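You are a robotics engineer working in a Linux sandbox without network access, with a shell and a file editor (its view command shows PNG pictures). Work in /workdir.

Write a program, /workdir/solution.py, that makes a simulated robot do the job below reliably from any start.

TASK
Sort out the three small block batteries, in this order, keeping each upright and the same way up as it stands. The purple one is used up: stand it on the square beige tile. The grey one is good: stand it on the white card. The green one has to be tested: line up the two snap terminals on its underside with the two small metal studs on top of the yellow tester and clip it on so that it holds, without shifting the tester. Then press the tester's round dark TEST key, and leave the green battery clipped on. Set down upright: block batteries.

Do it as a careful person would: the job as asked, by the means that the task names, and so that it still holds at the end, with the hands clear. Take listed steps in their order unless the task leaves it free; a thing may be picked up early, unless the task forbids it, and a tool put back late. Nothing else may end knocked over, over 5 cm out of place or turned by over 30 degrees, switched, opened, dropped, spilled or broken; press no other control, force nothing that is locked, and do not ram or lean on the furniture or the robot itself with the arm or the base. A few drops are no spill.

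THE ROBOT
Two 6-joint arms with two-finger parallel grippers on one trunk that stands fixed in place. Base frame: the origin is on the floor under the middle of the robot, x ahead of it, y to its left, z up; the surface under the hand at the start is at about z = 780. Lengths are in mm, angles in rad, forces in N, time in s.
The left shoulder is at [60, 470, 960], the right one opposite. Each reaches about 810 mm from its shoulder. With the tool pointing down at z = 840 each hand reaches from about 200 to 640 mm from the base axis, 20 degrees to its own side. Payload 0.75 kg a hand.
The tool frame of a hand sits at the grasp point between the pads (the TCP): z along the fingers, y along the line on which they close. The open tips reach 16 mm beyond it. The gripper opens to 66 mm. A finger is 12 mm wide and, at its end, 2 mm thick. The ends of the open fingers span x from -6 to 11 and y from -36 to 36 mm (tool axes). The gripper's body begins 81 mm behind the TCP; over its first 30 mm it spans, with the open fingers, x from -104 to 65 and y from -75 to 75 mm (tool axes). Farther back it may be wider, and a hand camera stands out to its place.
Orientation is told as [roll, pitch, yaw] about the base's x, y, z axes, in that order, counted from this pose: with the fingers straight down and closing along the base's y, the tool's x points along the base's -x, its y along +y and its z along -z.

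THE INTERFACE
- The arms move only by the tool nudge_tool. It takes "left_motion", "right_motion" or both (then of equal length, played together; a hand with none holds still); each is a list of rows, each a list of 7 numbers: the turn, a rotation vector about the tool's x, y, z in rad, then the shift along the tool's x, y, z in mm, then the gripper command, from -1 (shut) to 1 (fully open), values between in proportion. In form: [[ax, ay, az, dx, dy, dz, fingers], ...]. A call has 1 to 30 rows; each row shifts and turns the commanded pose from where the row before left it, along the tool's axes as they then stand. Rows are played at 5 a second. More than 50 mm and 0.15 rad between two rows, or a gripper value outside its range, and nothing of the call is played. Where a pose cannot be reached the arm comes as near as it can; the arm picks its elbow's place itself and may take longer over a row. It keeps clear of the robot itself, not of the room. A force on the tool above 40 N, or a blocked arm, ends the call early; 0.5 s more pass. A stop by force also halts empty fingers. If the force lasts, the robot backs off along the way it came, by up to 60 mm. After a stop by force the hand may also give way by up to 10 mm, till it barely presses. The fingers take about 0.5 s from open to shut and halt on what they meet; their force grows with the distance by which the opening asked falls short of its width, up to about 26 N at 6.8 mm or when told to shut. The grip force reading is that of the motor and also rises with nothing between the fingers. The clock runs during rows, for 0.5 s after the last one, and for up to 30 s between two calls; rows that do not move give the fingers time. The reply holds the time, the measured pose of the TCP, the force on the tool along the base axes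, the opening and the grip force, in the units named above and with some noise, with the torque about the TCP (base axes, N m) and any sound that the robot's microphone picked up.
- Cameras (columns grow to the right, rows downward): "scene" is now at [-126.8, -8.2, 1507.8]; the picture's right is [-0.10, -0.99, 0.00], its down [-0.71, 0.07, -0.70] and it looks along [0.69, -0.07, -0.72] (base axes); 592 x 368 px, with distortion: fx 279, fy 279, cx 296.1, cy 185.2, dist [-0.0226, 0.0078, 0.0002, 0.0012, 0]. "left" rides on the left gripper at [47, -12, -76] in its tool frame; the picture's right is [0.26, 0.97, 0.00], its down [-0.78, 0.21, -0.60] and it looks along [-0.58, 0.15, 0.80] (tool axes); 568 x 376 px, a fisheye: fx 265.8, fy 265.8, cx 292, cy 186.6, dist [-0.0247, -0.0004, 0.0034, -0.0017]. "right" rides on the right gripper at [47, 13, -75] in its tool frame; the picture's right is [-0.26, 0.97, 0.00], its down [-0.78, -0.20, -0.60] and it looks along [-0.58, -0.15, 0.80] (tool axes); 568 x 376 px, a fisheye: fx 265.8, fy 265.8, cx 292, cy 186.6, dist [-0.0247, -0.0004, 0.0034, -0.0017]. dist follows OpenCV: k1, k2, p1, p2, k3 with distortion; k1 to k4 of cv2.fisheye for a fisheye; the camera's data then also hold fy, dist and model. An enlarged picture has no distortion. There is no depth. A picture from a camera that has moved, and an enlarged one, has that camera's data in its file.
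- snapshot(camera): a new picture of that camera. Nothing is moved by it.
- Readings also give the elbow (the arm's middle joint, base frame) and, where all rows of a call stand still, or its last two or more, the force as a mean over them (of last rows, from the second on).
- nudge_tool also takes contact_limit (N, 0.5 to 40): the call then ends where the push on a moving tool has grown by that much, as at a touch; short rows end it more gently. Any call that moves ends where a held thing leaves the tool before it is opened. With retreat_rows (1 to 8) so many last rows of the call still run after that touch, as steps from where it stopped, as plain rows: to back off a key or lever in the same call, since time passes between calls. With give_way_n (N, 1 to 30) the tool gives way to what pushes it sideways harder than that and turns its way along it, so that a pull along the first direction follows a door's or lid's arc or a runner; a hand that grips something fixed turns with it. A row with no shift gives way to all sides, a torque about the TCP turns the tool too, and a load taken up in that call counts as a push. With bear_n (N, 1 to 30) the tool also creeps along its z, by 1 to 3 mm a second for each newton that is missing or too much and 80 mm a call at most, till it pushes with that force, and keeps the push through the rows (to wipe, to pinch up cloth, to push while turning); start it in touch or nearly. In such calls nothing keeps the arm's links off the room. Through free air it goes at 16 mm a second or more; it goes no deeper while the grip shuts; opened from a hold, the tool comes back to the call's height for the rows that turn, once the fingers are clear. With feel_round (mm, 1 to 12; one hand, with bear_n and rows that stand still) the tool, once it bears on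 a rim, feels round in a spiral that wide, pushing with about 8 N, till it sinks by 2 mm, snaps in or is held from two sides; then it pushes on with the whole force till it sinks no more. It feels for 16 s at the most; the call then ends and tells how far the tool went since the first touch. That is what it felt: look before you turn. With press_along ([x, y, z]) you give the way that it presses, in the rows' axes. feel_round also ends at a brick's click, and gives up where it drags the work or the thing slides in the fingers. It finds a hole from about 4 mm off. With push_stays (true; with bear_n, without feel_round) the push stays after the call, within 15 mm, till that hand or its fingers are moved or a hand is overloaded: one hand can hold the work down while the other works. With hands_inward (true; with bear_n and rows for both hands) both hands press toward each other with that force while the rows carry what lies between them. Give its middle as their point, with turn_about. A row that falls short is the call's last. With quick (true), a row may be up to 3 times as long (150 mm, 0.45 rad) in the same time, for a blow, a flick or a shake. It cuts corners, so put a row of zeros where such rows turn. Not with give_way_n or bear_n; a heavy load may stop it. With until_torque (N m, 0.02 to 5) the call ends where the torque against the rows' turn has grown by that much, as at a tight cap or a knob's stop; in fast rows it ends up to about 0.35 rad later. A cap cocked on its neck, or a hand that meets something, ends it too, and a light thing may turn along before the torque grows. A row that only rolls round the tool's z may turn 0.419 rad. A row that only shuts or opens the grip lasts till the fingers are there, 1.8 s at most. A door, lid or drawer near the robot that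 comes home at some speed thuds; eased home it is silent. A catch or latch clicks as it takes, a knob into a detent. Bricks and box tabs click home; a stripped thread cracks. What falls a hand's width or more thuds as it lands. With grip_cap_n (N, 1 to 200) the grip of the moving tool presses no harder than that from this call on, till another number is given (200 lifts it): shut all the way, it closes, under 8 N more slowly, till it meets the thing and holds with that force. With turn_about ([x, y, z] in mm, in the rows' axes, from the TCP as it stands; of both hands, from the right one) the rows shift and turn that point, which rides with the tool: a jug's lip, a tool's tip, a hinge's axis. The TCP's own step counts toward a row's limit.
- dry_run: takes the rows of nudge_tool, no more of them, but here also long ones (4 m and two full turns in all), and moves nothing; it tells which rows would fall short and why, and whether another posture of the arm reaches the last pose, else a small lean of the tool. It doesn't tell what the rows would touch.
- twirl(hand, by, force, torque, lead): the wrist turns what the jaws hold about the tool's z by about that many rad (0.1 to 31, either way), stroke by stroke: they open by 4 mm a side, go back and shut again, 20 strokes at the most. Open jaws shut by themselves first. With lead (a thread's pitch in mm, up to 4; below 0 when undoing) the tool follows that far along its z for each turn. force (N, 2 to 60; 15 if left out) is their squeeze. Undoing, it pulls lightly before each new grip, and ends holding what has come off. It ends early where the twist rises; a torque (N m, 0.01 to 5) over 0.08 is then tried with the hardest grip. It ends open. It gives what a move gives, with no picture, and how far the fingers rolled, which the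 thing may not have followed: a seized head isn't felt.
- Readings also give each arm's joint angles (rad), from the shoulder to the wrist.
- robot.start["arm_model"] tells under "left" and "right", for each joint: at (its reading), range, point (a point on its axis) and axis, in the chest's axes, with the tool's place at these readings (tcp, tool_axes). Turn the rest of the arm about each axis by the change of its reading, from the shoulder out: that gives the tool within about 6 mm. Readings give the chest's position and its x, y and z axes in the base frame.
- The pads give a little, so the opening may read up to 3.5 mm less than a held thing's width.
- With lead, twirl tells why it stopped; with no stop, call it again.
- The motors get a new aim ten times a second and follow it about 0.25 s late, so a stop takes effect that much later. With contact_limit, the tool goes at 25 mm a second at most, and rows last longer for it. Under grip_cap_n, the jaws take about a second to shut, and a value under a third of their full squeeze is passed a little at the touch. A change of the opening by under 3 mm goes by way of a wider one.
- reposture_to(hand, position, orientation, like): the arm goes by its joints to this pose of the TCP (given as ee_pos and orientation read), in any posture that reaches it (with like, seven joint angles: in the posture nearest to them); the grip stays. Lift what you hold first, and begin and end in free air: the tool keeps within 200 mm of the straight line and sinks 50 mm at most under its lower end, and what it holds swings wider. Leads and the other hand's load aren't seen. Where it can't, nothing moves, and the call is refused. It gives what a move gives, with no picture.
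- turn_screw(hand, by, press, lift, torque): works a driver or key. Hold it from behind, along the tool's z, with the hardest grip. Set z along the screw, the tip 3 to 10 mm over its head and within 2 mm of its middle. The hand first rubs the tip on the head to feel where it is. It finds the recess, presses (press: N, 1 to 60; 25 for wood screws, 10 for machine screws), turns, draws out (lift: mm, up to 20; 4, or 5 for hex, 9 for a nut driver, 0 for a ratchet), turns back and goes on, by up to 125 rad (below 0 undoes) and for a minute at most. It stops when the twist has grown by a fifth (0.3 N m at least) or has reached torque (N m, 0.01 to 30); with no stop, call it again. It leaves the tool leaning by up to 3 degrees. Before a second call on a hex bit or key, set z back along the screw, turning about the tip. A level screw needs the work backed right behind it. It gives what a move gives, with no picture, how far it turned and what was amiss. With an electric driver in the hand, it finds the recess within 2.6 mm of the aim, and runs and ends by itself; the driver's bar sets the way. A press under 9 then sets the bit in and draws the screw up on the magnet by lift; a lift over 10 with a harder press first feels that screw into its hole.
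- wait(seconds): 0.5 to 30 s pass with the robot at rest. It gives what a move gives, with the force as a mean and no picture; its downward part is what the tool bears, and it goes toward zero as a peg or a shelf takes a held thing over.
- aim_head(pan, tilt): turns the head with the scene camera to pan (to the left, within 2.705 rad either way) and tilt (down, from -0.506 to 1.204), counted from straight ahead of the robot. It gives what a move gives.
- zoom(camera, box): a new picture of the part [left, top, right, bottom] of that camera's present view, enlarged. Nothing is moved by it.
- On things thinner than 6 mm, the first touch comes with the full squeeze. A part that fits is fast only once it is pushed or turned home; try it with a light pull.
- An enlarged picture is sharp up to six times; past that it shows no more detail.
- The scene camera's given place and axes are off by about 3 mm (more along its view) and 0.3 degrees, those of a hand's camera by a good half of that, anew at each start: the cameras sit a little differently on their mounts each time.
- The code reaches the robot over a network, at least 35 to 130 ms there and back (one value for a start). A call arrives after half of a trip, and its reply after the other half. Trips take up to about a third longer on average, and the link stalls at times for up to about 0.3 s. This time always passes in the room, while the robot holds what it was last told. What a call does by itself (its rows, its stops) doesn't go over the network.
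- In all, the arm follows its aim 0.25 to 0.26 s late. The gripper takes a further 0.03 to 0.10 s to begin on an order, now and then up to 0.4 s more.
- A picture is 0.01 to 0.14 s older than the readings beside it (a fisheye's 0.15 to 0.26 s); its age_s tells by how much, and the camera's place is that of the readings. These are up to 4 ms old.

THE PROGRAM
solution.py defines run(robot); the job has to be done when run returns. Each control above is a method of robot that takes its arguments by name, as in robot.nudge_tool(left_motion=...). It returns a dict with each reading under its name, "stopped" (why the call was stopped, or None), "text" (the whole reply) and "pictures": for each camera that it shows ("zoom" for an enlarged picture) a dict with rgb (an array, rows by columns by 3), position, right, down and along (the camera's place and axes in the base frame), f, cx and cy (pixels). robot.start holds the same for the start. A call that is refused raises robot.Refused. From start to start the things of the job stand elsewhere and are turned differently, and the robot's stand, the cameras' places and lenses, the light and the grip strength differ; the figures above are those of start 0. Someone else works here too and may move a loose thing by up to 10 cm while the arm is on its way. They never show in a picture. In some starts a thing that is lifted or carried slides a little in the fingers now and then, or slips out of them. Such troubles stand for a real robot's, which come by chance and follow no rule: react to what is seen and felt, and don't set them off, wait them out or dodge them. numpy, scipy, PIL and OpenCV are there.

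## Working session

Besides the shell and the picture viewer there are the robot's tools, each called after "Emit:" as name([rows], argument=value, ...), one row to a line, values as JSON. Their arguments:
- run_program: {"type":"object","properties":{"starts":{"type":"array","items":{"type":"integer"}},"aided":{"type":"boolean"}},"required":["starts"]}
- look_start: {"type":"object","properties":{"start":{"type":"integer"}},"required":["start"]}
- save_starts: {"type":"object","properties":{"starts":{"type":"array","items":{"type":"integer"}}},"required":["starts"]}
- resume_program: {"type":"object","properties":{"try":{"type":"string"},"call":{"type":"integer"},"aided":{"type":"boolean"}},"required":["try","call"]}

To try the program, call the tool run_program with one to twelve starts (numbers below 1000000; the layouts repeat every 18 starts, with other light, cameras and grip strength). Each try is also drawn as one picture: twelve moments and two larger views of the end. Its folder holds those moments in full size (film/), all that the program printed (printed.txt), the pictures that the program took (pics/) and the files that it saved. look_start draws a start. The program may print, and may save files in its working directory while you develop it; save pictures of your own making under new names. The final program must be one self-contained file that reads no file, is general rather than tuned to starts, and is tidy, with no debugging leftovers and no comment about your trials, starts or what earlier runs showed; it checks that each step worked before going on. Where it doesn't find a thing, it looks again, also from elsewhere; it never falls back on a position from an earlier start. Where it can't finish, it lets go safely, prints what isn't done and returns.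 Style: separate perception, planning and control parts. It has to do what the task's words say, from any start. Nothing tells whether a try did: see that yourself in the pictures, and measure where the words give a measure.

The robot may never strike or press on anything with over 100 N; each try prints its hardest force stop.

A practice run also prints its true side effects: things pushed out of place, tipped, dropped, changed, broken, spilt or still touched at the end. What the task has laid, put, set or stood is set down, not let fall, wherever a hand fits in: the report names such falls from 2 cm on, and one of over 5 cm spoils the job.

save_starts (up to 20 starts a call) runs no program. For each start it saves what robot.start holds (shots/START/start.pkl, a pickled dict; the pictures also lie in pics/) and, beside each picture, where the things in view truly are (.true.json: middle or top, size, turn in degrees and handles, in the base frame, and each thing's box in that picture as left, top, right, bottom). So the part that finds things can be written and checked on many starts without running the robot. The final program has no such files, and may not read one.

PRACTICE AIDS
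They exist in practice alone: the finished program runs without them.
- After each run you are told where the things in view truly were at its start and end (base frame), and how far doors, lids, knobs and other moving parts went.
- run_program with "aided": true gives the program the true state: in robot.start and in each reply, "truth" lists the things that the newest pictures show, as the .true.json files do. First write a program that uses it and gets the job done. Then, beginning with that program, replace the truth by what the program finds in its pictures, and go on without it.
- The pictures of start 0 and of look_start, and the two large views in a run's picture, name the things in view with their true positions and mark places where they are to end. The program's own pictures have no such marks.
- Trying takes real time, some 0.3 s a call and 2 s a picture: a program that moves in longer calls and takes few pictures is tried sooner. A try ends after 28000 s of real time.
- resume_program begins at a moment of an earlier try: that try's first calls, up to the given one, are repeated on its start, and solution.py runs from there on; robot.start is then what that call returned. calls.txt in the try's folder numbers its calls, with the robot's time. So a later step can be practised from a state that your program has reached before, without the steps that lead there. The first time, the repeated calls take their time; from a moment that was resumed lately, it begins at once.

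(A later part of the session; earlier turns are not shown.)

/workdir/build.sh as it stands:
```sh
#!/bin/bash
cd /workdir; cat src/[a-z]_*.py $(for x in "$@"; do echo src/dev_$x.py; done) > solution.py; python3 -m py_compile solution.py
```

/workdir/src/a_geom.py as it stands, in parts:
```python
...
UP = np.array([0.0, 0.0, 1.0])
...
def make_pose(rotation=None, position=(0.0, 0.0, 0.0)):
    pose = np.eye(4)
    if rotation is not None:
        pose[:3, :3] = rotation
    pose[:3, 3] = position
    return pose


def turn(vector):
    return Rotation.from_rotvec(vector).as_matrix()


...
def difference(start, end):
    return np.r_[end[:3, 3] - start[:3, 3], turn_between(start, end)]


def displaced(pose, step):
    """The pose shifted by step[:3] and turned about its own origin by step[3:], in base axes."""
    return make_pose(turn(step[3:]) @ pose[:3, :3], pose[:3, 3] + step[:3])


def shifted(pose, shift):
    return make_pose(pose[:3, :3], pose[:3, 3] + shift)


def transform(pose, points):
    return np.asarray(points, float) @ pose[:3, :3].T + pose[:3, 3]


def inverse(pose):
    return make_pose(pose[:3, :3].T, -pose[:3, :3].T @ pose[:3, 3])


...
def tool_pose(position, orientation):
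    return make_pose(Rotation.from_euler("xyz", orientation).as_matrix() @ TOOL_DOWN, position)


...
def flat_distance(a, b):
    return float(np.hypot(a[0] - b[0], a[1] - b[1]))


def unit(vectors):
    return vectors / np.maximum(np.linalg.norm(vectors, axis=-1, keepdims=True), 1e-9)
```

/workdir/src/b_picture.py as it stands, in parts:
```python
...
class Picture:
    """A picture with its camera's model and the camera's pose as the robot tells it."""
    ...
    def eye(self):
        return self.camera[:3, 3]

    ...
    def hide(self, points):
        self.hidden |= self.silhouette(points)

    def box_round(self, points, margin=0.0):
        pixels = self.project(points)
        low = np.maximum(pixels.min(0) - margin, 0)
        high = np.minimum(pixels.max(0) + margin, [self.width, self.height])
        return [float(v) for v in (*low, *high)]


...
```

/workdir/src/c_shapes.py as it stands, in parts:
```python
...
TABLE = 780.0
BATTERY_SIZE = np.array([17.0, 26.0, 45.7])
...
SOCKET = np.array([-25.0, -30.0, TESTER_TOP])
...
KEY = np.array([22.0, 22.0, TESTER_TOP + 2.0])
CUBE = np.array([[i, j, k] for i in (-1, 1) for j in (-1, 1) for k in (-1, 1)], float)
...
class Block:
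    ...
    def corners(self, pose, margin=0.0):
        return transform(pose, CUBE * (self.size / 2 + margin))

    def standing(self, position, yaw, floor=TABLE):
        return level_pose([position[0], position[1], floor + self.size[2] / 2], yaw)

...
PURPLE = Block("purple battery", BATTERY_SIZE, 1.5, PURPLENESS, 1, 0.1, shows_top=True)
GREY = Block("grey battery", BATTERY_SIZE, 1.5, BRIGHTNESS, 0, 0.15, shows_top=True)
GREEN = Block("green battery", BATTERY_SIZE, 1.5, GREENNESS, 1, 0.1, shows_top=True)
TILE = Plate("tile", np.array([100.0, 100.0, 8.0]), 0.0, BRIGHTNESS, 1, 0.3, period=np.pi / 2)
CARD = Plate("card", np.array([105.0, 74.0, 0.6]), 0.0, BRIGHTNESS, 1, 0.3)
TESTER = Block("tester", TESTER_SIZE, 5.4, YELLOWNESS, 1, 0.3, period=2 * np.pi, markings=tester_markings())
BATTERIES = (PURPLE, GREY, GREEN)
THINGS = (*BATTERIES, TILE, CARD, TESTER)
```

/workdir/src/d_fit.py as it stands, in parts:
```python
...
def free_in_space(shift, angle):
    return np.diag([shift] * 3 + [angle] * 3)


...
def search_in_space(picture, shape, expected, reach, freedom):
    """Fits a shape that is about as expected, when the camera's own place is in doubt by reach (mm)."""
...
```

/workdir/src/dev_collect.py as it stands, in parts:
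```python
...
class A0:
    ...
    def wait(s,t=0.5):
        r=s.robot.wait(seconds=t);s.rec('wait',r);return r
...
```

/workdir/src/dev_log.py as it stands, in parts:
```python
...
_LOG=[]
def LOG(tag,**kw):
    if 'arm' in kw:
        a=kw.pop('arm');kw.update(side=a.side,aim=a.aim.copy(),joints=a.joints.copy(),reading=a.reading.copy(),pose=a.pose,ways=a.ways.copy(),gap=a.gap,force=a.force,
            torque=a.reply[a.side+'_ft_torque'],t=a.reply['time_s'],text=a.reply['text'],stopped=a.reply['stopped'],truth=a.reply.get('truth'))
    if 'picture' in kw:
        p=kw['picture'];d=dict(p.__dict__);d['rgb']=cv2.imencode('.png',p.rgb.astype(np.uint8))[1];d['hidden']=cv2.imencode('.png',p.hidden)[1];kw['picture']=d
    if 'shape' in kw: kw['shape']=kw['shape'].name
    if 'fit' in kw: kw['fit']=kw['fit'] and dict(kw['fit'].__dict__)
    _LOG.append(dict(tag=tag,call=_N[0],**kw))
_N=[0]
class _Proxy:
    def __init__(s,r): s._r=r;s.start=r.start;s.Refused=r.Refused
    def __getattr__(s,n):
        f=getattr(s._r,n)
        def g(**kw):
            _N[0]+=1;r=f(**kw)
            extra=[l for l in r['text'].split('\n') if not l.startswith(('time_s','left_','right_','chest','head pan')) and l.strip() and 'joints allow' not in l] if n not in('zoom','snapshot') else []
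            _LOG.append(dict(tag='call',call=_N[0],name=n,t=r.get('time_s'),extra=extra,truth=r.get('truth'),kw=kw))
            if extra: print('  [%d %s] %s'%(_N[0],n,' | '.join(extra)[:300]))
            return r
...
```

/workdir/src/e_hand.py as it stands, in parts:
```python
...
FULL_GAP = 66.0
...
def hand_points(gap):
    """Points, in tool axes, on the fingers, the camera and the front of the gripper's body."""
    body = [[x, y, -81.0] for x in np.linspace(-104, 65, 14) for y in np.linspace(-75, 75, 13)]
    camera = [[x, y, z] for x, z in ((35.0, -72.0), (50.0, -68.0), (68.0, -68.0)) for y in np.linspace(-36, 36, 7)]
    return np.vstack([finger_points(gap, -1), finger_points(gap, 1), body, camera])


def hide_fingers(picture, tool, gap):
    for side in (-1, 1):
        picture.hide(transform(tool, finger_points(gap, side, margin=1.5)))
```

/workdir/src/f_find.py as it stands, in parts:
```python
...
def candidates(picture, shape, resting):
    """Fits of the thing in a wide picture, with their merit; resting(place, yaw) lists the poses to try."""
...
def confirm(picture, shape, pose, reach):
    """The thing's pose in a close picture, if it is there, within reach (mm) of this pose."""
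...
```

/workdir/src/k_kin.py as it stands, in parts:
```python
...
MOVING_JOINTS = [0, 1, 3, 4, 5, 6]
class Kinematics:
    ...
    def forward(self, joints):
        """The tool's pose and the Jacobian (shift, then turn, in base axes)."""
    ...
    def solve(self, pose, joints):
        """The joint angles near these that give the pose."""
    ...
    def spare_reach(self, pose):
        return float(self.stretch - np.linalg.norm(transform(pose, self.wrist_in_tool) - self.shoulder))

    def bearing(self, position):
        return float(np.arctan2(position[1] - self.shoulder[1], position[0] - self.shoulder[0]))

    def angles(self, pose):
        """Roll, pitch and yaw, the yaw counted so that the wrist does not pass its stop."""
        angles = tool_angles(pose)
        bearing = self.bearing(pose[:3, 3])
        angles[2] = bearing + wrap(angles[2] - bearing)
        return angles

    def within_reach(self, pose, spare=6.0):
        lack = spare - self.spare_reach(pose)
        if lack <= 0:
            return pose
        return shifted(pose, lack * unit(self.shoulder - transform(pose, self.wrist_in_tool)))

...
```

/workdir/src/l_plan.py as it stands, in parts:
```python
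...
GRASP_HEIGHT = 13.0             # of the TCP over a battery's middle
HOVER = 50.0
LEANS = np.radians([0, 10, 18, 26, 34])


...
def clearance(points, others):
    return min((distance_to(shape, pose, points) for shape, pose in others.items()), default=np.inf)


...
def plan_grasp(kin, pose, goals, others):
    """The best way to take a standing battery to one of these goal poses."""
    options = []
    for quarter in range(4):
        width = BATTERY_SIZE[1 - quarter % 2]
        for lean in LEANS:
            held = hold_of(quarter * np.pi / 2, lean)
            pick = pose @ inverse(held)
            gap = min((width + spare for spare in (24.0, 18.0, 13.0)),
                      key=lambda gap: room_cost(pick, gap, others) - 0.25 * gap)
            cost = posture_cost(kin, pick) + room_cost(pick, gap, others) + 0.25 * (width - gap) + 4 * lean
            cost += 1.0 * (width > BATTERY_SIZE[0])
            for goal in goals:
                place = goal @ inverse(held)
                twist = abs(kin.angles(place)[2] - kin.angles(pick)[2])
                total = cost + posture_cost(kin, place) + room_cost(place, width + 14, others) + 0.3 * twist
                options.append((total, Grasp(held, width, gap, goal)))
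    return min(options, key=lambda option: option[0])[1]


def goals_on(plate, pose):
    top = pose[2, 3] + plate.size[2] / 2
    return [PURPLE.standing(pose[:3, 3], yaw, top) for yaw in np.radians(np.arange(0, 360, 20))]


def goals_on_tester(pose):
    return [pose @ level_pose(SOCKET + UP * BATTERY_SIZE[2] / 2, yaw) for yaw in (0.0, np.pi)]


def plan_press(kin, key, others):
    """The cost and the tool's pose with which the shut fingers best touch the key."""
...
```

```bash
cd /workdir && cat runs/010_start2/printed.txt
```

```text
2 1 2.0 [  0.2  -0.5 -25.1 -26.  -26.4 -22.5 -17.6 -14.1  -8.7  -7.7  -1.7   2.6   5.2] others [ 0.8 16.5 26.4  6.6 20.4  3.2]
2 -1 2.0 [ -3.1  -0.2 -14.   -9.4  -7.1  -8.6 -15.9 -25.6 -25.9 -27.3 -44.  -44.1 -45.1] others [ 0.6  5.1 45.1  3.4 20.6  1.2]
2 1 2.0 [-0.3 11.5 14.1 18.2 28.4 29.4 25.7 36.3 36.3 41.9 41.9 41.9 40.6] others [ 1.4  1.6 41.9  2.2 19.8  2.5]
1 1 4.0 [ 1.2  2.3  3.4  2.8  5.9 13.5 15.6 21.4 21.7 25.2 35.7 38.6 40.8 40.  51.4 53.2] others [ 1.6 53.2  8.   4.   9.3  1.9]
1 -1 4.0 [  0.5  -0.7   0.2   0.1  -0.7   0.1  -2.   -1.2  -0.   -1.9  -6.1  -6.2  -8.5 -14.8 -15.  -16.8] others [ 0.6 16.8  5.9  1.7  7.   0.6]
1 1 4.0 [-0.5 -1.2 -2.7 -1.7 -3.7 -4.  -3.8 -2.7 -2.8 -3.   0.1 -1.4 10.  10.  10.4 11.9] others [ 1.  11.9  6.3  3.7  8.4  1.9]
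3 1 1.5 [-0.8  1.1  1.1  1.1  1.1  0.9  9.2  9.2  9.7] others [ 0.3  4.2 10.2  9.7  5.8  0.3]
3 -1 1.5 [-0.  -0.  -0.  -0.  -7.8 -8.1 -8.1 -8.1 -8.1] others [0.5 1.8 2.6 8.1 2.1 0.6]
3 1 1.5 [-0.   0.3  0.3  0.3  0.4  0.4  0.1  1.8  1.9] others [1.2 3.1 2.7 1.9 4.5 1.6]
0 1 1.5 [ 0.9  2.2  4.1  4.8  5.8  8.3  9.2 10.3 10.7] others [10.7  3.5  9.3  2.2  8.   4.7]
0 -1 1.5 [ 0.2  0.2  0.2 -1.  -3.  -3.9 -5.7 -7.7 -8.3] others [8.3 1.  2.3 3.1 1.6 2. ]
0 1 1.5 [-0.1 -0.1  0.1  0.9  2.9  3.1  3.9  7.7  8.1] others [8.1 2.8 3.6 2.2 2.2 1.9]
[1081.5  908.7  823.9    9.8 1515.1 -136.2] [315.9  14.7 850.5] [0.024, 0.103, 1.217] [1.082, 0.908, 0.0, 0.826, 0.01, 1.515, -0.136] [-2.3 -6.  -1.7]
[1081.7  908.9  823.4    9.8 1515.3 -136. ] [315.8  14.8 850.5] [0.024, 0.103, 1.217] [1.082, 0.908, 0.0, 0.826, 0.01, 1.515, -0.136] [-2.6 -4.8  0.6]
[1081.9  908.7  823.9    9.7 1515.1 -136.8] [315.7  14.8 850.5] [0.024, 0.103, 1.218] [1.082, 0.908, 0.0, 0.826, 0.01, 1.515, -0.136] [-2.4 -5.2 -0.4]
[1082.   909.2  823.     9.7 1515.5 -136.7] [315.7  14.9 850.5] [0.024, 0.103, 1.218] [1.082, 0.908, 0.0, 0.826, 0.01, 1.515, -0.136] [-2.4 -4.5  0. ]
[1082.2  908.9  823.5    9.7 1515.3 -136.5] [315.6  14.9 850.5] [0.024, 0.103, 1.218] [1.082, 0.908, 0.0, 0.824, 0.01, 1.515, -0.136] [-1.7 -4.7 -0.2]
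[1082.2  908.9  823.5    9.7 1515.3 -136.5] [315.6  14.9 850.5] [0.024, 0.103, 1.218] [1.082, 0.909, 0.0, 0.824, 0.01, 1.515, -0.136] [-3.2 -4.2  0. ]
```

```bash
cd /workdir && cat > src/p_arm.py <<'E'

# ======================================================================================
# Control: one arm
# ======================================================================================

SHOULDER = 1
FRICTION = np.array([2.7, 19.5, 5.4, 1.8, 3.0, 3.4]) * 1e-3         # how far each joint trails its aim, in rad
STIFFNESS = np.array([150.0, 200.0, 230.0, 40.0, 40.0, 10.0]) * 1e3     # N mm per rad
DAMPING = np.array([30.0, 120.0, 60.0, 20.0, 20.0, 10.0])           # mm of miss that a rad of joint motion is worth
MISS_WEIGHTS = np.array([1.0, 1.0, 1.0, 70.0, 70.0, 70.0])
SLACK = 8e-4
PUSH_STEP = 2.0


class Trouble(Exception):
    """A step did not work out."""


class Arm:
    """Moves a soft arm accurately. reading is the tool's pose as the motors tell it, pose the true one."""

    def __init__(self, robot, side):
        start = robot.start
        self.robot, self.side = robot, side
        self.kin = Kinematics(start["arm_model"][side],
                              make_pose(np.array(start["chest axes"]).T, start["chest position"]))
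        self.joints = np.array(start[f"{side}_joint angles"])[MOVING_JOINTS]
        self.error = np.zeros(6)
        self.opening = FULL_GAP
        self.pushing = 0.0
        self.heard = ""
        self._take(start)
        self._forget_aim()

    def _take(self, reply):
        self.reply = reply
        self.reading = tool_pose(reply[f"{self.side}_ee_pos"], reply[f"{self.side}_orientation"])
        self.joints = self.kin.solve(self.reading, self.joints)
        self.gap = reply[f"{self.side}_finger_gap"]
        self.force = np.array(reply[f"{self.side}_contact_force"])
        self.heard += " ".join(line for line in reply["text"].splitlines() if line.startswith("heard"))

    def _forget_aim(self):
        self.aim, self.ways, self.pushing = self.joints.copy(), np.zeros(6), 0.0

    def _error_axes(self, pose):
        return np.kron(np.eye(2), turn(UP * self.kin.bearing(pose[:3, 3])))

    @property
    def pose(self):
        return displaced(self.reading, self._error_axes(self.reading) @ self.error)

    @property
    def holds(self):
        return self.opening == 0 and self.gap > 0.6 * BATTERY_SIZE[0]

    def reading_for(self, pose):
        return displaced(pose, -self._error_axes(pose) @ self.error)

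    def locate(self, pose):
        """Takes this as the tool's true pose from now on."""
        self.error = self._error_axes(self.reading).T @ difference(self.reading, pose)

    def _send(self, aims, rest=1):
        """Plays joint aims as rows, and so many rows that stand still."""
        fingers = float(np.clip(2 * self.opening / FULL_GAP - 1, -1, 1))
        poses = [self.kin.forward(aim)[0] for aim in (self.aim, *aims)]
        rows = []
        for before, after in zip(poses, poses[1:]):
            step = inverse(before) @ after
            spin = Rotation.from_matrix(step[:3, :3]).as_rotvec()
            rows.append([*map(float, spin), *map(float, step[:3, 3]), fingers])
        rows += [[0.0] * 6 + [fingers]] * rest
        self.aim = aims[-1] if aims else self.aim
        for first in range(0, len(rows), 30):
            self._take(self.robot.nudge_tool(**{f"{self.side}_motion": rows[first:first + 30]}))
            LOG("send", arm=self)
            if self.reply["stopped"]:
                self._forget_aim()
                raise Trouble(f"the {self.side} arm was stopped: {self.reply['stopped']}")

    def _follow(self, path):
        """Takes the joints along a path, leading each by its friction the way it is to go."""
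        sag = self.aim - self.joints - self.ways * FRICTION
        reached, aims = self.joints, []
        for wanted in path:
            change = wanted - reached
            moves = (change * self.ways > 0) | (np.abs(change) > SLACK)
            self.ways = np.where(moves, np.sign(change), self.ways)
            reached = np.where(moves, wanted, reached)
            aims.append(reached + sag + self.ways * FRICTION)
        self._send(aims)

    def _correct(self, target, turn_back=5e-3):
        """Takes up a small miss. The sticky shoulder is turned back only for more than turn_back (rad)."""
        miss = difference(self.reading, target)
        miss[3:] -= np.clip(miss[3:], -0.005, 0.005)
        jacobian = self.kin.forward(self.joints)[1] * MISS_WEIGHTS[:, None]
        for damping in (DAMPING, DAMPING + 1e5 * np.eye(6)[SHOULDER]):
            change = np.linalg.solve(jacobian.T @ jacobian + np.diag(damping ** 2), jacobian.T @ (miss * MISS_WEIGHTS))
            if not 0 < -change[SHOULDER] * self.ways[SHOULDER] < turn_back:
                break
        self._follow([self.joints + change])

    def travel(self, poses, step=24.0):
        """Goes through true poses along straight lines."""
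        readings = [self.reading] + [self.kin.within_reach(self.reading_for(pose)) for pose in poses]
        path = [self.joints]
        for start, end in zip(readings, readings[1:]):
            for reading in self.kin.line(start, end, step):
                path.append(self.kin.solve(reading, path[-1]))
        self._follow(path[1:])

    def move(self, pose, step=24.0, tolerance=3.0):
        """Goes to a true pose, and corrects till it is within tolerance (mm)."""
        target = self.kin.within_reach(self.reading_for(pose))
        for _ in range(5):
            miss = np.linalg.norm(difference(self.reading, target) * MISS_WEIGHTS)
            if miss < tolerance:
                return
            if miss < 6.0:
                self._correct(target)
            else:
                self.travel([pose], step)
        LOG("miss", miss=difference(self.reading, target))
        if np.linalg.norm(difference(self.reading, target)[:3]) > tolerance + 4.0:
            raise Trouble(f"the {self.side} hand does not get to its place")

    def rest(self, seconds=0.5):
        self._take(self.robot.wait(seconds=seconds))

    def open_to(self, gap):
        self.opening = gap
        self._send([], rest=3)

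    def _push(self, force):
        """Adds to the downward push (N), sharing it among the joints so that nothing pushes sideways."""
        levers = self.kin.forward(self.joints)[1][2]
        self.pushing += force
        self._send([self.aim - force * levers / STIFFNESS])

    def press(self, pose, force, depth, sound=None):
        """Sinks along the vertical through the pose till it bears with this force (N) or hears the sound.

        Tells whether it met anything by the time it was depth (mm) below the pose.
        """
        line = self.reading_for(pose)
        down = -np.sign(self.kin.forward(self.joints)[1][2, SHOULDER])
        self.aim_shift = (down - self.ways[SHOULDER]) * FRICTION[SHOULDER] * np.eye(6)[SHOULDER]
        if self.ways[SHOULDER] != down:
            self.ways[SHOULDER] = down
            self._send([self.aim + 0.9 * self.aim_shift], rest=0)
        self.heard, self.pushing = "", 0.0
        level, stalled = self.reading[2, 3], False
        while self.pushing < force and not (sound and sound in self.heard):
            above = self.reading[2, 3] - line[2, 3]
            if above < -depth:
                return False
            if stalled:
                self._push(PUSH_STEP)
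            else:
                self._correct(shifted(line, UP * (above - 2.0)), turn_back=np.inf)
            LOG("press", miss=difference(line, self.reading), pushing=self.pushing)
            stalled = level - self.reading[2, 3] < 0.7
            if not stalled:
                level, self.pushing = self.reading[2, 3], 0.0
        return True

    def ease(self):
        """Takes the push off."""
        self._push(-self.pushing - 1.0)
        self.pushing = 0.0

E
cat > src/g_eyes.py <<'E'

# ======================================================================================
# Perception: looking through the robot's cameras
# ======================================================================================


def covers(shape, pose, point, margin=0.0):
    """Whether the point lies over the thing's upper face, by at least the margin."""
    return bool((np.abs(transform(inverse(pose), point)[:2]) < shape.size[:2] / 2 - margin).all())


def on_its_base(pose, eye, world):
    """A battery's pose, found as if on the table, brought along the line of sight onto what it stands on."""
    for base in (TESTER, TILE, CARD):
        if base in world:
            sight = eye - pose[:3, 3]
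            raised = shifted(pose, sight * base.size[2] / sight[2])
            if covers(base, world[base], raised[:3, 3]):
                return raised
    return pose


class Eyes:
    """Takes pictures and turns them into poses. The scene camera's frame counts as the true one."""

    HEAD = {"pan": -0.12, "tilt": 0.92}
    SURVEY_ROWS = (230.0, -70.0, -370.0)

    def __init__(self, robot):
        self.robot = robot
        self.scene = None

    def _snapshot(self, camera):
        return Picture(self.robot.snapshot(camera=camera)["pictures"][camera])

    def _zoom(self, camera, whole, points):
        return Picture(self.robot.zoom(camera=camera, box=whole.box_round(points))["pictures"]["zoom"])

    def face_table(self, pan=0.0, tilt=0.0):
        self.robot.aim_head(pan=self.HEAD["pan"] + pan, tilt=self.HEAD["tilt"] + tilt)
        self.scene = self._snapshot("scene")

    def close_up(self, shape, pose, reach=15.0):
        """The thing's pose by the scene camera, if it is within reach (mm) of this one."""
        room = [shape.size.max() / 2 + reach + 8] * 2 + [shape.size[2] / 2]
        picture = self._zoom("scene", self.scene, pose[:3, 3] + CUBE * room)
        fit = confirm(picture, shape, pose, reach)
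        LOG("close_up", picture=picture, shape=shape, fit=fit, expected=pose)
        return fit and fit.pose

    def survey(self, known):
        """The poses of the things in view; each is first looked for where it is known to have been."""
        world, pictures = {}, []
        for shape in THINGS:
            pose = self.close_up(shape, known[shape], 6.0) if shape in known else None
            if pose is None:
                pictures = pictures or [self._zoom("scene", self.scene, [415.0, y, TABLE + 23] + CUBE * [185, 170, 23])
                                        for y in self.SURVEY_ROWS]
                pose = self._search(shape, pictures, world)
            if pose is not None:
                world[shape] = pose
        return world

    def _search(self, shape, pictures, world):
        tried = [entry for picture in pictures
                 for entry in candidates(picture, shape, lambda place, yaw: [shape.standing(place, yaw)])]
        for _, fit in sorted(tried, key=lambda entry: -entry[0])[:3]:
            pose = self.close_up(shape, on_its_base(fit.pose, self.scene.eye, world) if shape in BATTERIES else fit.pose)
            if pose is not None:
                return pose
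        return None

    def _hand_picture(self, arm, points):
        """An enlarged picture from the hand's camera round these points, which are in the frame of the readings."""
        picture = self._zoom(arm.side, self._snapshot(arm.side), points)
        hide_fingers(picture, arm.reading, arm.gap)
        return picture

    def from_hand(self, arm, shape, pose, reach, in_front=None):
        """The thing's pose in the tool's frame, if the hand's camera sees it about where it should be.

        in_front: the pose in the tool's frame of a battery that may hide some of it.
        """
        expected = arm.reading @ inverse(arm.pose) @ pose
        picture = self._hand_picture(arm, shape.corners(expected, 0.7 * reach if shape in BATTERIES else 0.0))
        if in_front is not None:
            picture.hide(GREEN.corners(arm.reading @ in_front, 1.5))
        fit = search_in_space(picture, shape, expected, reach, free_in_space(12.0, 0.08))
        LOG("from_hand", picture=picture, shape=shape, fit=fit, expected=expected, reading=arm.reading)
        return inverse(arm.reading) @ fit.pose if fit.support > 0.65 and fit.in_view > 0.3 else None

    def in_hand(self, arm, shape, held):
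        """The pose of a held battery in the tool's frame; it may have slid or swung between the fingers."""
        picture = self._hand_picture(arm, shape.corners(arm.reading @ held, 8.0))
        freedom = np.kron(np.eye(2), arm.reading[:3, :3]) @ np.diag([4.0, 1.5, 4.0, 0.02, 0.15, 0.02])
        fits = []
        for swing in (0.0, -0.2, 0.2, -0.45, 0.45):
            expected = arm.reading @ make_pose(turn([0.0, swing, 0.0])) @ held
            fits.append(search_in_space(picture, shape, expected, 10.0, freedom))
            if fits[-1].support > 0.85:
                break
        fit = max(fits, key=lambda fit: fit.support)
        LOG("in_hand", picture=picture, shape=shape, fit=fit, expected=arm.reading @ held, reading=arm.reading)
        return inverse(arm.reading) @ fit.pose if fit.support > 0.55 else None

E
sed -i 's/^THINGS = .*/THINGS = (TILE, CARD, TESTER, *BATTERIES)/' src/c_shapes.py
python3 - <<'E'
s=open('/workdir/src/l_plan.py').read()
s=s.replace('''    return min(options, key=lambda option: option[0])[1]
''','''    return min(options, key=lambda option: option[0])
''')
s+='''
def plan_carry(kin, start, goal, held, others):
    """Tool poses that carry a battery from start to just over goal, low over whatever lies between."""
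    body = np.vstack([transform(held, battery_points()), hand_points(BATTERY_SIZE[1])])
    first, last = start @ inverse(held), goal @ inverse(held)
    across = np.cross(UP, unit(last[:3, 3] - first[:3, 3]))
    line = [first] + kin.line(first, last, 12.0)
    along = np.linspace(0, 1, len(line))
    options = []
    for detour in (0.0, -35.0, 35.0, -70.0, 70.0):
        way = [shifted(pose, across * detour * np.sin(np.pi * share) + UP * (first[2, 3] - pose[2, 3]))
               for pose, share in zip(line, along)]
        lifts = np.array([least_lift(transform(pose, body), others) for pose in way])
        steps = np.abs(np.arange(len(way))[:, None] - np.arange(len(way)))
        lifts = (lifts - 10.0 * np.maximum(steps - 1, 0)).max(1)
        way = [shifted(pose, UP * lift) for pose, lift in zip(way, lifts)]
        lack = max(0.0, 10 - min(kin.spare_reach(pose) for pose in way))
        options.append((lifts.max() + 0.5 * lifts.mean() + 0.1 * abs(detour) + 3 * lack, way))
    return min(options, key=lambda option: option[0])[1]


def battery_points():
    grid = np.stack(np.meshgrid(*[np.linspace(-0.5, 0.5, 3)] * 3), -1).reshape(-1, 3)
    return grid * BATTERY_SIZE


def least_lift(points, others):
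    """How far these points have to be raised to be well clear of the table and the other things."""
    lift = TABLE + CARRY_ROOM - points[:, 2].min()
    while clearance(points + UP * lift, others) < CARRY_ROOM + 2:
        lift += 3.0
    return lift

'''
s=s.replace("HOVER = 50.0\n","HOVER = 50.0\nCARRY_ROOM = 14.0\n")
open('/workdir/src/l_plan.py','w').write(s)
E
cat > src/t_job.py <<'E'

# ======================================================================================
# The job
# ======================================================================================

ATTEMPTS = 6
TRAVEL_HEIGHT = 925.0


class Job:
    def __init__(self, robot):
        self.eyes = Eyes(robot)
        self.arms = [Arm(robot, "left"), Arm(robot, "right")]
        self.world = {}
        self.attempt = 0
        self.held = None            # a held battery's pose in the tool's frame
        self.origin = None          # where it was taken from
        self.clipped = False
        self.tested = False

    def run(self):
        """Does the steps in their order, and returns those that are not done."""
        steps = [("stand the purple battery on the tile", lambda: self.stands_on(PURPLE, TILE),
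                  lambda: self.stand_on(PURPLE, TILE)),
                 ("stand the grey battery on the card", lambda: self.stands_on(GREY, CARD),
                  lambda: self.stand_on(GREY, CARD)),
                 ("clip the green battery onto the tester", self.is_clipped, self.clip_on),
                 ("press the TEST key", lambda: self.tested, self.press_key)]
        self.look_round()
        for number, (_, is_done, act) in enumerate(steps):
            self.attempt = 0
            while not is_done():
                if self.attempt == ATTEMPTS:
                    return [text for text, _, _ in steps[number:]]
                try:
                    act()
                except Trouble as trouble:
                    print(f"Trying again: {trouble}.")
                    self.let_go()
                self.attempt += 1
                self.look_round()
        return [text for text, is_done, _ in steps if not is_done()]

    # ---- Looking ----

    def look_round(self):
        for arm in self.arms:
            self.park(arm)
        self.eyes.face_table()
        self.world = self.eyes.survey(self.world)
        LOG("world", world={s.name: p for s, p in self.world.items()})

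    def where(self, shape):
        if shape not in self.world:
            raise Trouble(f"the {shape.name} is not found")
        return self.world[shape]

    def others(self, shape):
        return {other: pose for other, pose in self.world.items() if other is not shape}

    def sight(self, arm, shape, reach=22.0, in_front=None):
        """Finds the hand's true place by a thing that its camera sees, and returns that thing's pose in its frame."""
        arm.rest()
        seen = self.eyes.from_hand(arm, shape, self.world[shape], reach, in_front)
        if seen is None or flat_distance((arm.pose @ seen)[:3, 3], self.world[shape][:3, 3]) > reach + 3 * self.attempt:
            raise Trouble(f"the {shape.name} is not where it was")
        arm.locate(self.world[shape] @ inverse(seen))
        LOG("look", arm=arm, shape=shape, error=arm.error.copy(), seen=seen, held=self.held, world=self.world[shape])
        return seen

    def check_hold(self, arm, shape):
        arm.rest()
        if not arm.holds:
            raise Trouble(f"the {shape.name} is not in the fingers")
        held = self.eyes.in_hand(arm, shape, self.held)
        LOG("held", held=held, before=self.held, shape=shape)
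        self.held = self.held if held is None else held

    def stands_on(self, battery, plate):
        return (battery in self.world and plate in self.world
                and covers(plate, self.world[plate], self.world[battery][:3, 3], 16.0))

    def is_clipped(self):
        return (self.clipped and GREEN in self.world and TESTER in self.world
                and flat_distance(self.world[GREEN][:3, 3], transform(self.world[TESTER], SOCKET)) < 6.0)

    # ---- Moving ----

    def rise(self, arm):
        if arm.pose[2, 3] < TRAVEL_HEIGHT - 15:
            arm.travel([shifted(arm.pose, UP * (TRAVEL_HEIGHT - arm.pose[2, 3]))], step=14.0)

    def park(self, arm):
        place = tool_pose([330.0, np.sign(arm.kin.shoulder[1]) * 600.0, 1000.0], [0.0, 0.0, 0.0])
        if flat_distance(arm.pose[:3, 3], place[:3, 3]) > 40:
            self.rise(arm)
            arm.travel([place])

    def approach(self, arm, tool, height):
        """Comes down from above to this height over a tool pose."""
        arm.travel([shifted(tool, UP * max(TRAVEL_HEIGHT - tool[2, 3], height + 20)), shifted(tool, UP * height)])

    def pick(self, battery, goals):
        """Takes the battery with the hand and the grasp that best suit one of these goals."""
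        pose = self.where(battery)
        (_, grasp), arm = min(((plan_grasp(arm.kin, pose, goals, self.others(battery)), arm) for arm in self.arms),
                              key=lambda option: option[0][0])
        tool = pose @ inverse(grasp.held)
        LOG("grasp", shape=battery, side=arm.side, angles=arm.kin.angles(tool), width=grasp.width, gap=grasp.gap)
        arm.opening = grasp.gap
        self.approach(arm, tool, HOVER + 5)
        self.sight(arm, battery)
        arm.move(shifted(tool, UP * 36), tolerance=2.5)
        self.sight(arm, battery, 8.0)
        arm.move(shifted(tool, UP * 36), tolerance=2.5)
        arm.move(tool, step=9.0, tolerance=2.0)
        self.held, self.origin = self.sight(arm, battery, 8.0), pose
        arm.open_to(0.0)
        if abs(arm.gap + 1.0 - grasp.width) > 3.0:
            arm.open_to(grasp.gap)
            raise Trouble(f"the fingers did not shut squarely on the {battery.name}")
        self.check_hold(arm, battery)
        return arm, grasp.goal

    def carry(self, arm, battery, goal):
        way = plan_carry(arm.kin, arm.pose @ self.held, goal, self.held, self.others(battery))
        arm.move(way[0], step=8.0, tolerance=5.0)
        arm.travel(way[1:], step=15.0)
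        self.check_hold(arm, battery)

    def release(self, arm):
        arm.ease()
        arm.open_to(arm.gap + 20.0)
        self.held = None
        self.rise(arm)

    def let_go(self):
        """Stands a battery that is still held back where it came from."""
        for arm in self.arms:
            if arm.holds:
                battery = min(BATTERIES, key=lambda shape: flat_distance(self.world.get(shape, np.eye(4))[:3, 3], self.origin[:3, 3]))
                self.carry(arm, battery, self.origin)
                arm.press(self.origin @ inverse(self.held), 4.0, 15.0)
                self.release(arm)

    # ---- The steps ----

    def stand_on(self, battery, plate):
        arm, goal = self.pick(battery, goals_on(plate, self.where(plate)))
        self.carry(arm, battery, goal)
        self.sight(arm, plate, in_front=self.held)
        arm.move(shifted(goal, UP * 9) @ inverse(self.held), tolerance=4.0)
        if not arm.press(goal @ inverse(self.held), 4.0, 10.0):
            raise Trouble(f"the {battery.name} does not meet the {plate.name}")
        self.world[battery] = goal
        self.release(arm)

    def clip_on(self):
        arm, goal = self.pick(GREEN, goals_on_tester(self.where(TESTER)))
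        self.carry(arm, GREEN, goal)
        self.sight(arm, TESTER, in_front=self.held)
        for _ in range(3):
            arm.move(shifted(goal, UP * 9) @ inverse(self.held), tolerance=2.0)
            self.check_hold(arm, GREEN)
            self.sight(arm, TESTER, 8.0, self.held)
            arm.press(goal @ inverse(self.held), 16.0, 8.0, "snap")
            LOG("clip", off=difference(goal, arm.pose @ self.held), pushing=arm.pushing, heard=arm.heard)
            if "snap" in arm.heard:
                self.clipped, self.world[GREEN] = True, goal
                self.release(arm)
                return
            arm.ease()
        raise Trouble("the green battery does not snap on")

    def press_key(self):
        key = transform(self.where(TESTER), KEY)
        (_, tool), arm = min(((plan_press(arm.kin, key, self.others(TESTER)), arm) for arm in self.arms),
                             key=lambda option: option[0][0] + (not option[1].error.any()))
        arm.opening = 0.0
        self.approach(arm, tool, 60.0)
        self.sight(arm, TESTER, in_front=inverse(arm.pose) @ self.world[GREEN])
        arm.move(shifted(tool, UP * 12), step=12.0, tolerance=2.0)
        self.sight(arm, TESTER, 8.0, inverse(arm.pose) @ self.world[GREEN])
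        arm.press(tool, 6.0, 8.0)
        self.tested = "click" in arm.heard
        LOG("key", off=difference(tool, arm.pose), heard=arm.heard)
        arm.ease()
        self.rise(arm)


def run(robot):
    undone = Job(robot).run()
    print("Not done: " + "; ".join(undone) + "." if undone else "The job is done.")
E
python3 - <<'E'
s=open('/workdir/src/dev_log.py').read()
s=s.replace("    _LOG.append(dict(tag=tag,call=_N[0],**kw))\n","""    _LOG.append(dict(tag=tag,call=_N[0],**kw))
    D=np.array([1,1,1,57,57,57])
    if tag=='held':
        if kw['held'] is None: print(' unseen in hand',_N)
        elif np.abs(difference(kw['before'],kw['held'])*D).max()>3.5: print(' slid',_N,difference(kw['before'],kw['held'])*D)
    if tag in('clip','key'): print(' ',tag,_N,kw['off']*D,kw.get('pushing'),kw['heard'])
    if tag=='miss': print(' miss',_N,kw['miss']*D)
""").replace("if extra: print(","if extra and extra not in(['heard: snap'],['heard: click']): print(")
open('/workdir/src/dev_log.py','w').write(s)
E
./build.sh log
```

```text
(no output)
```

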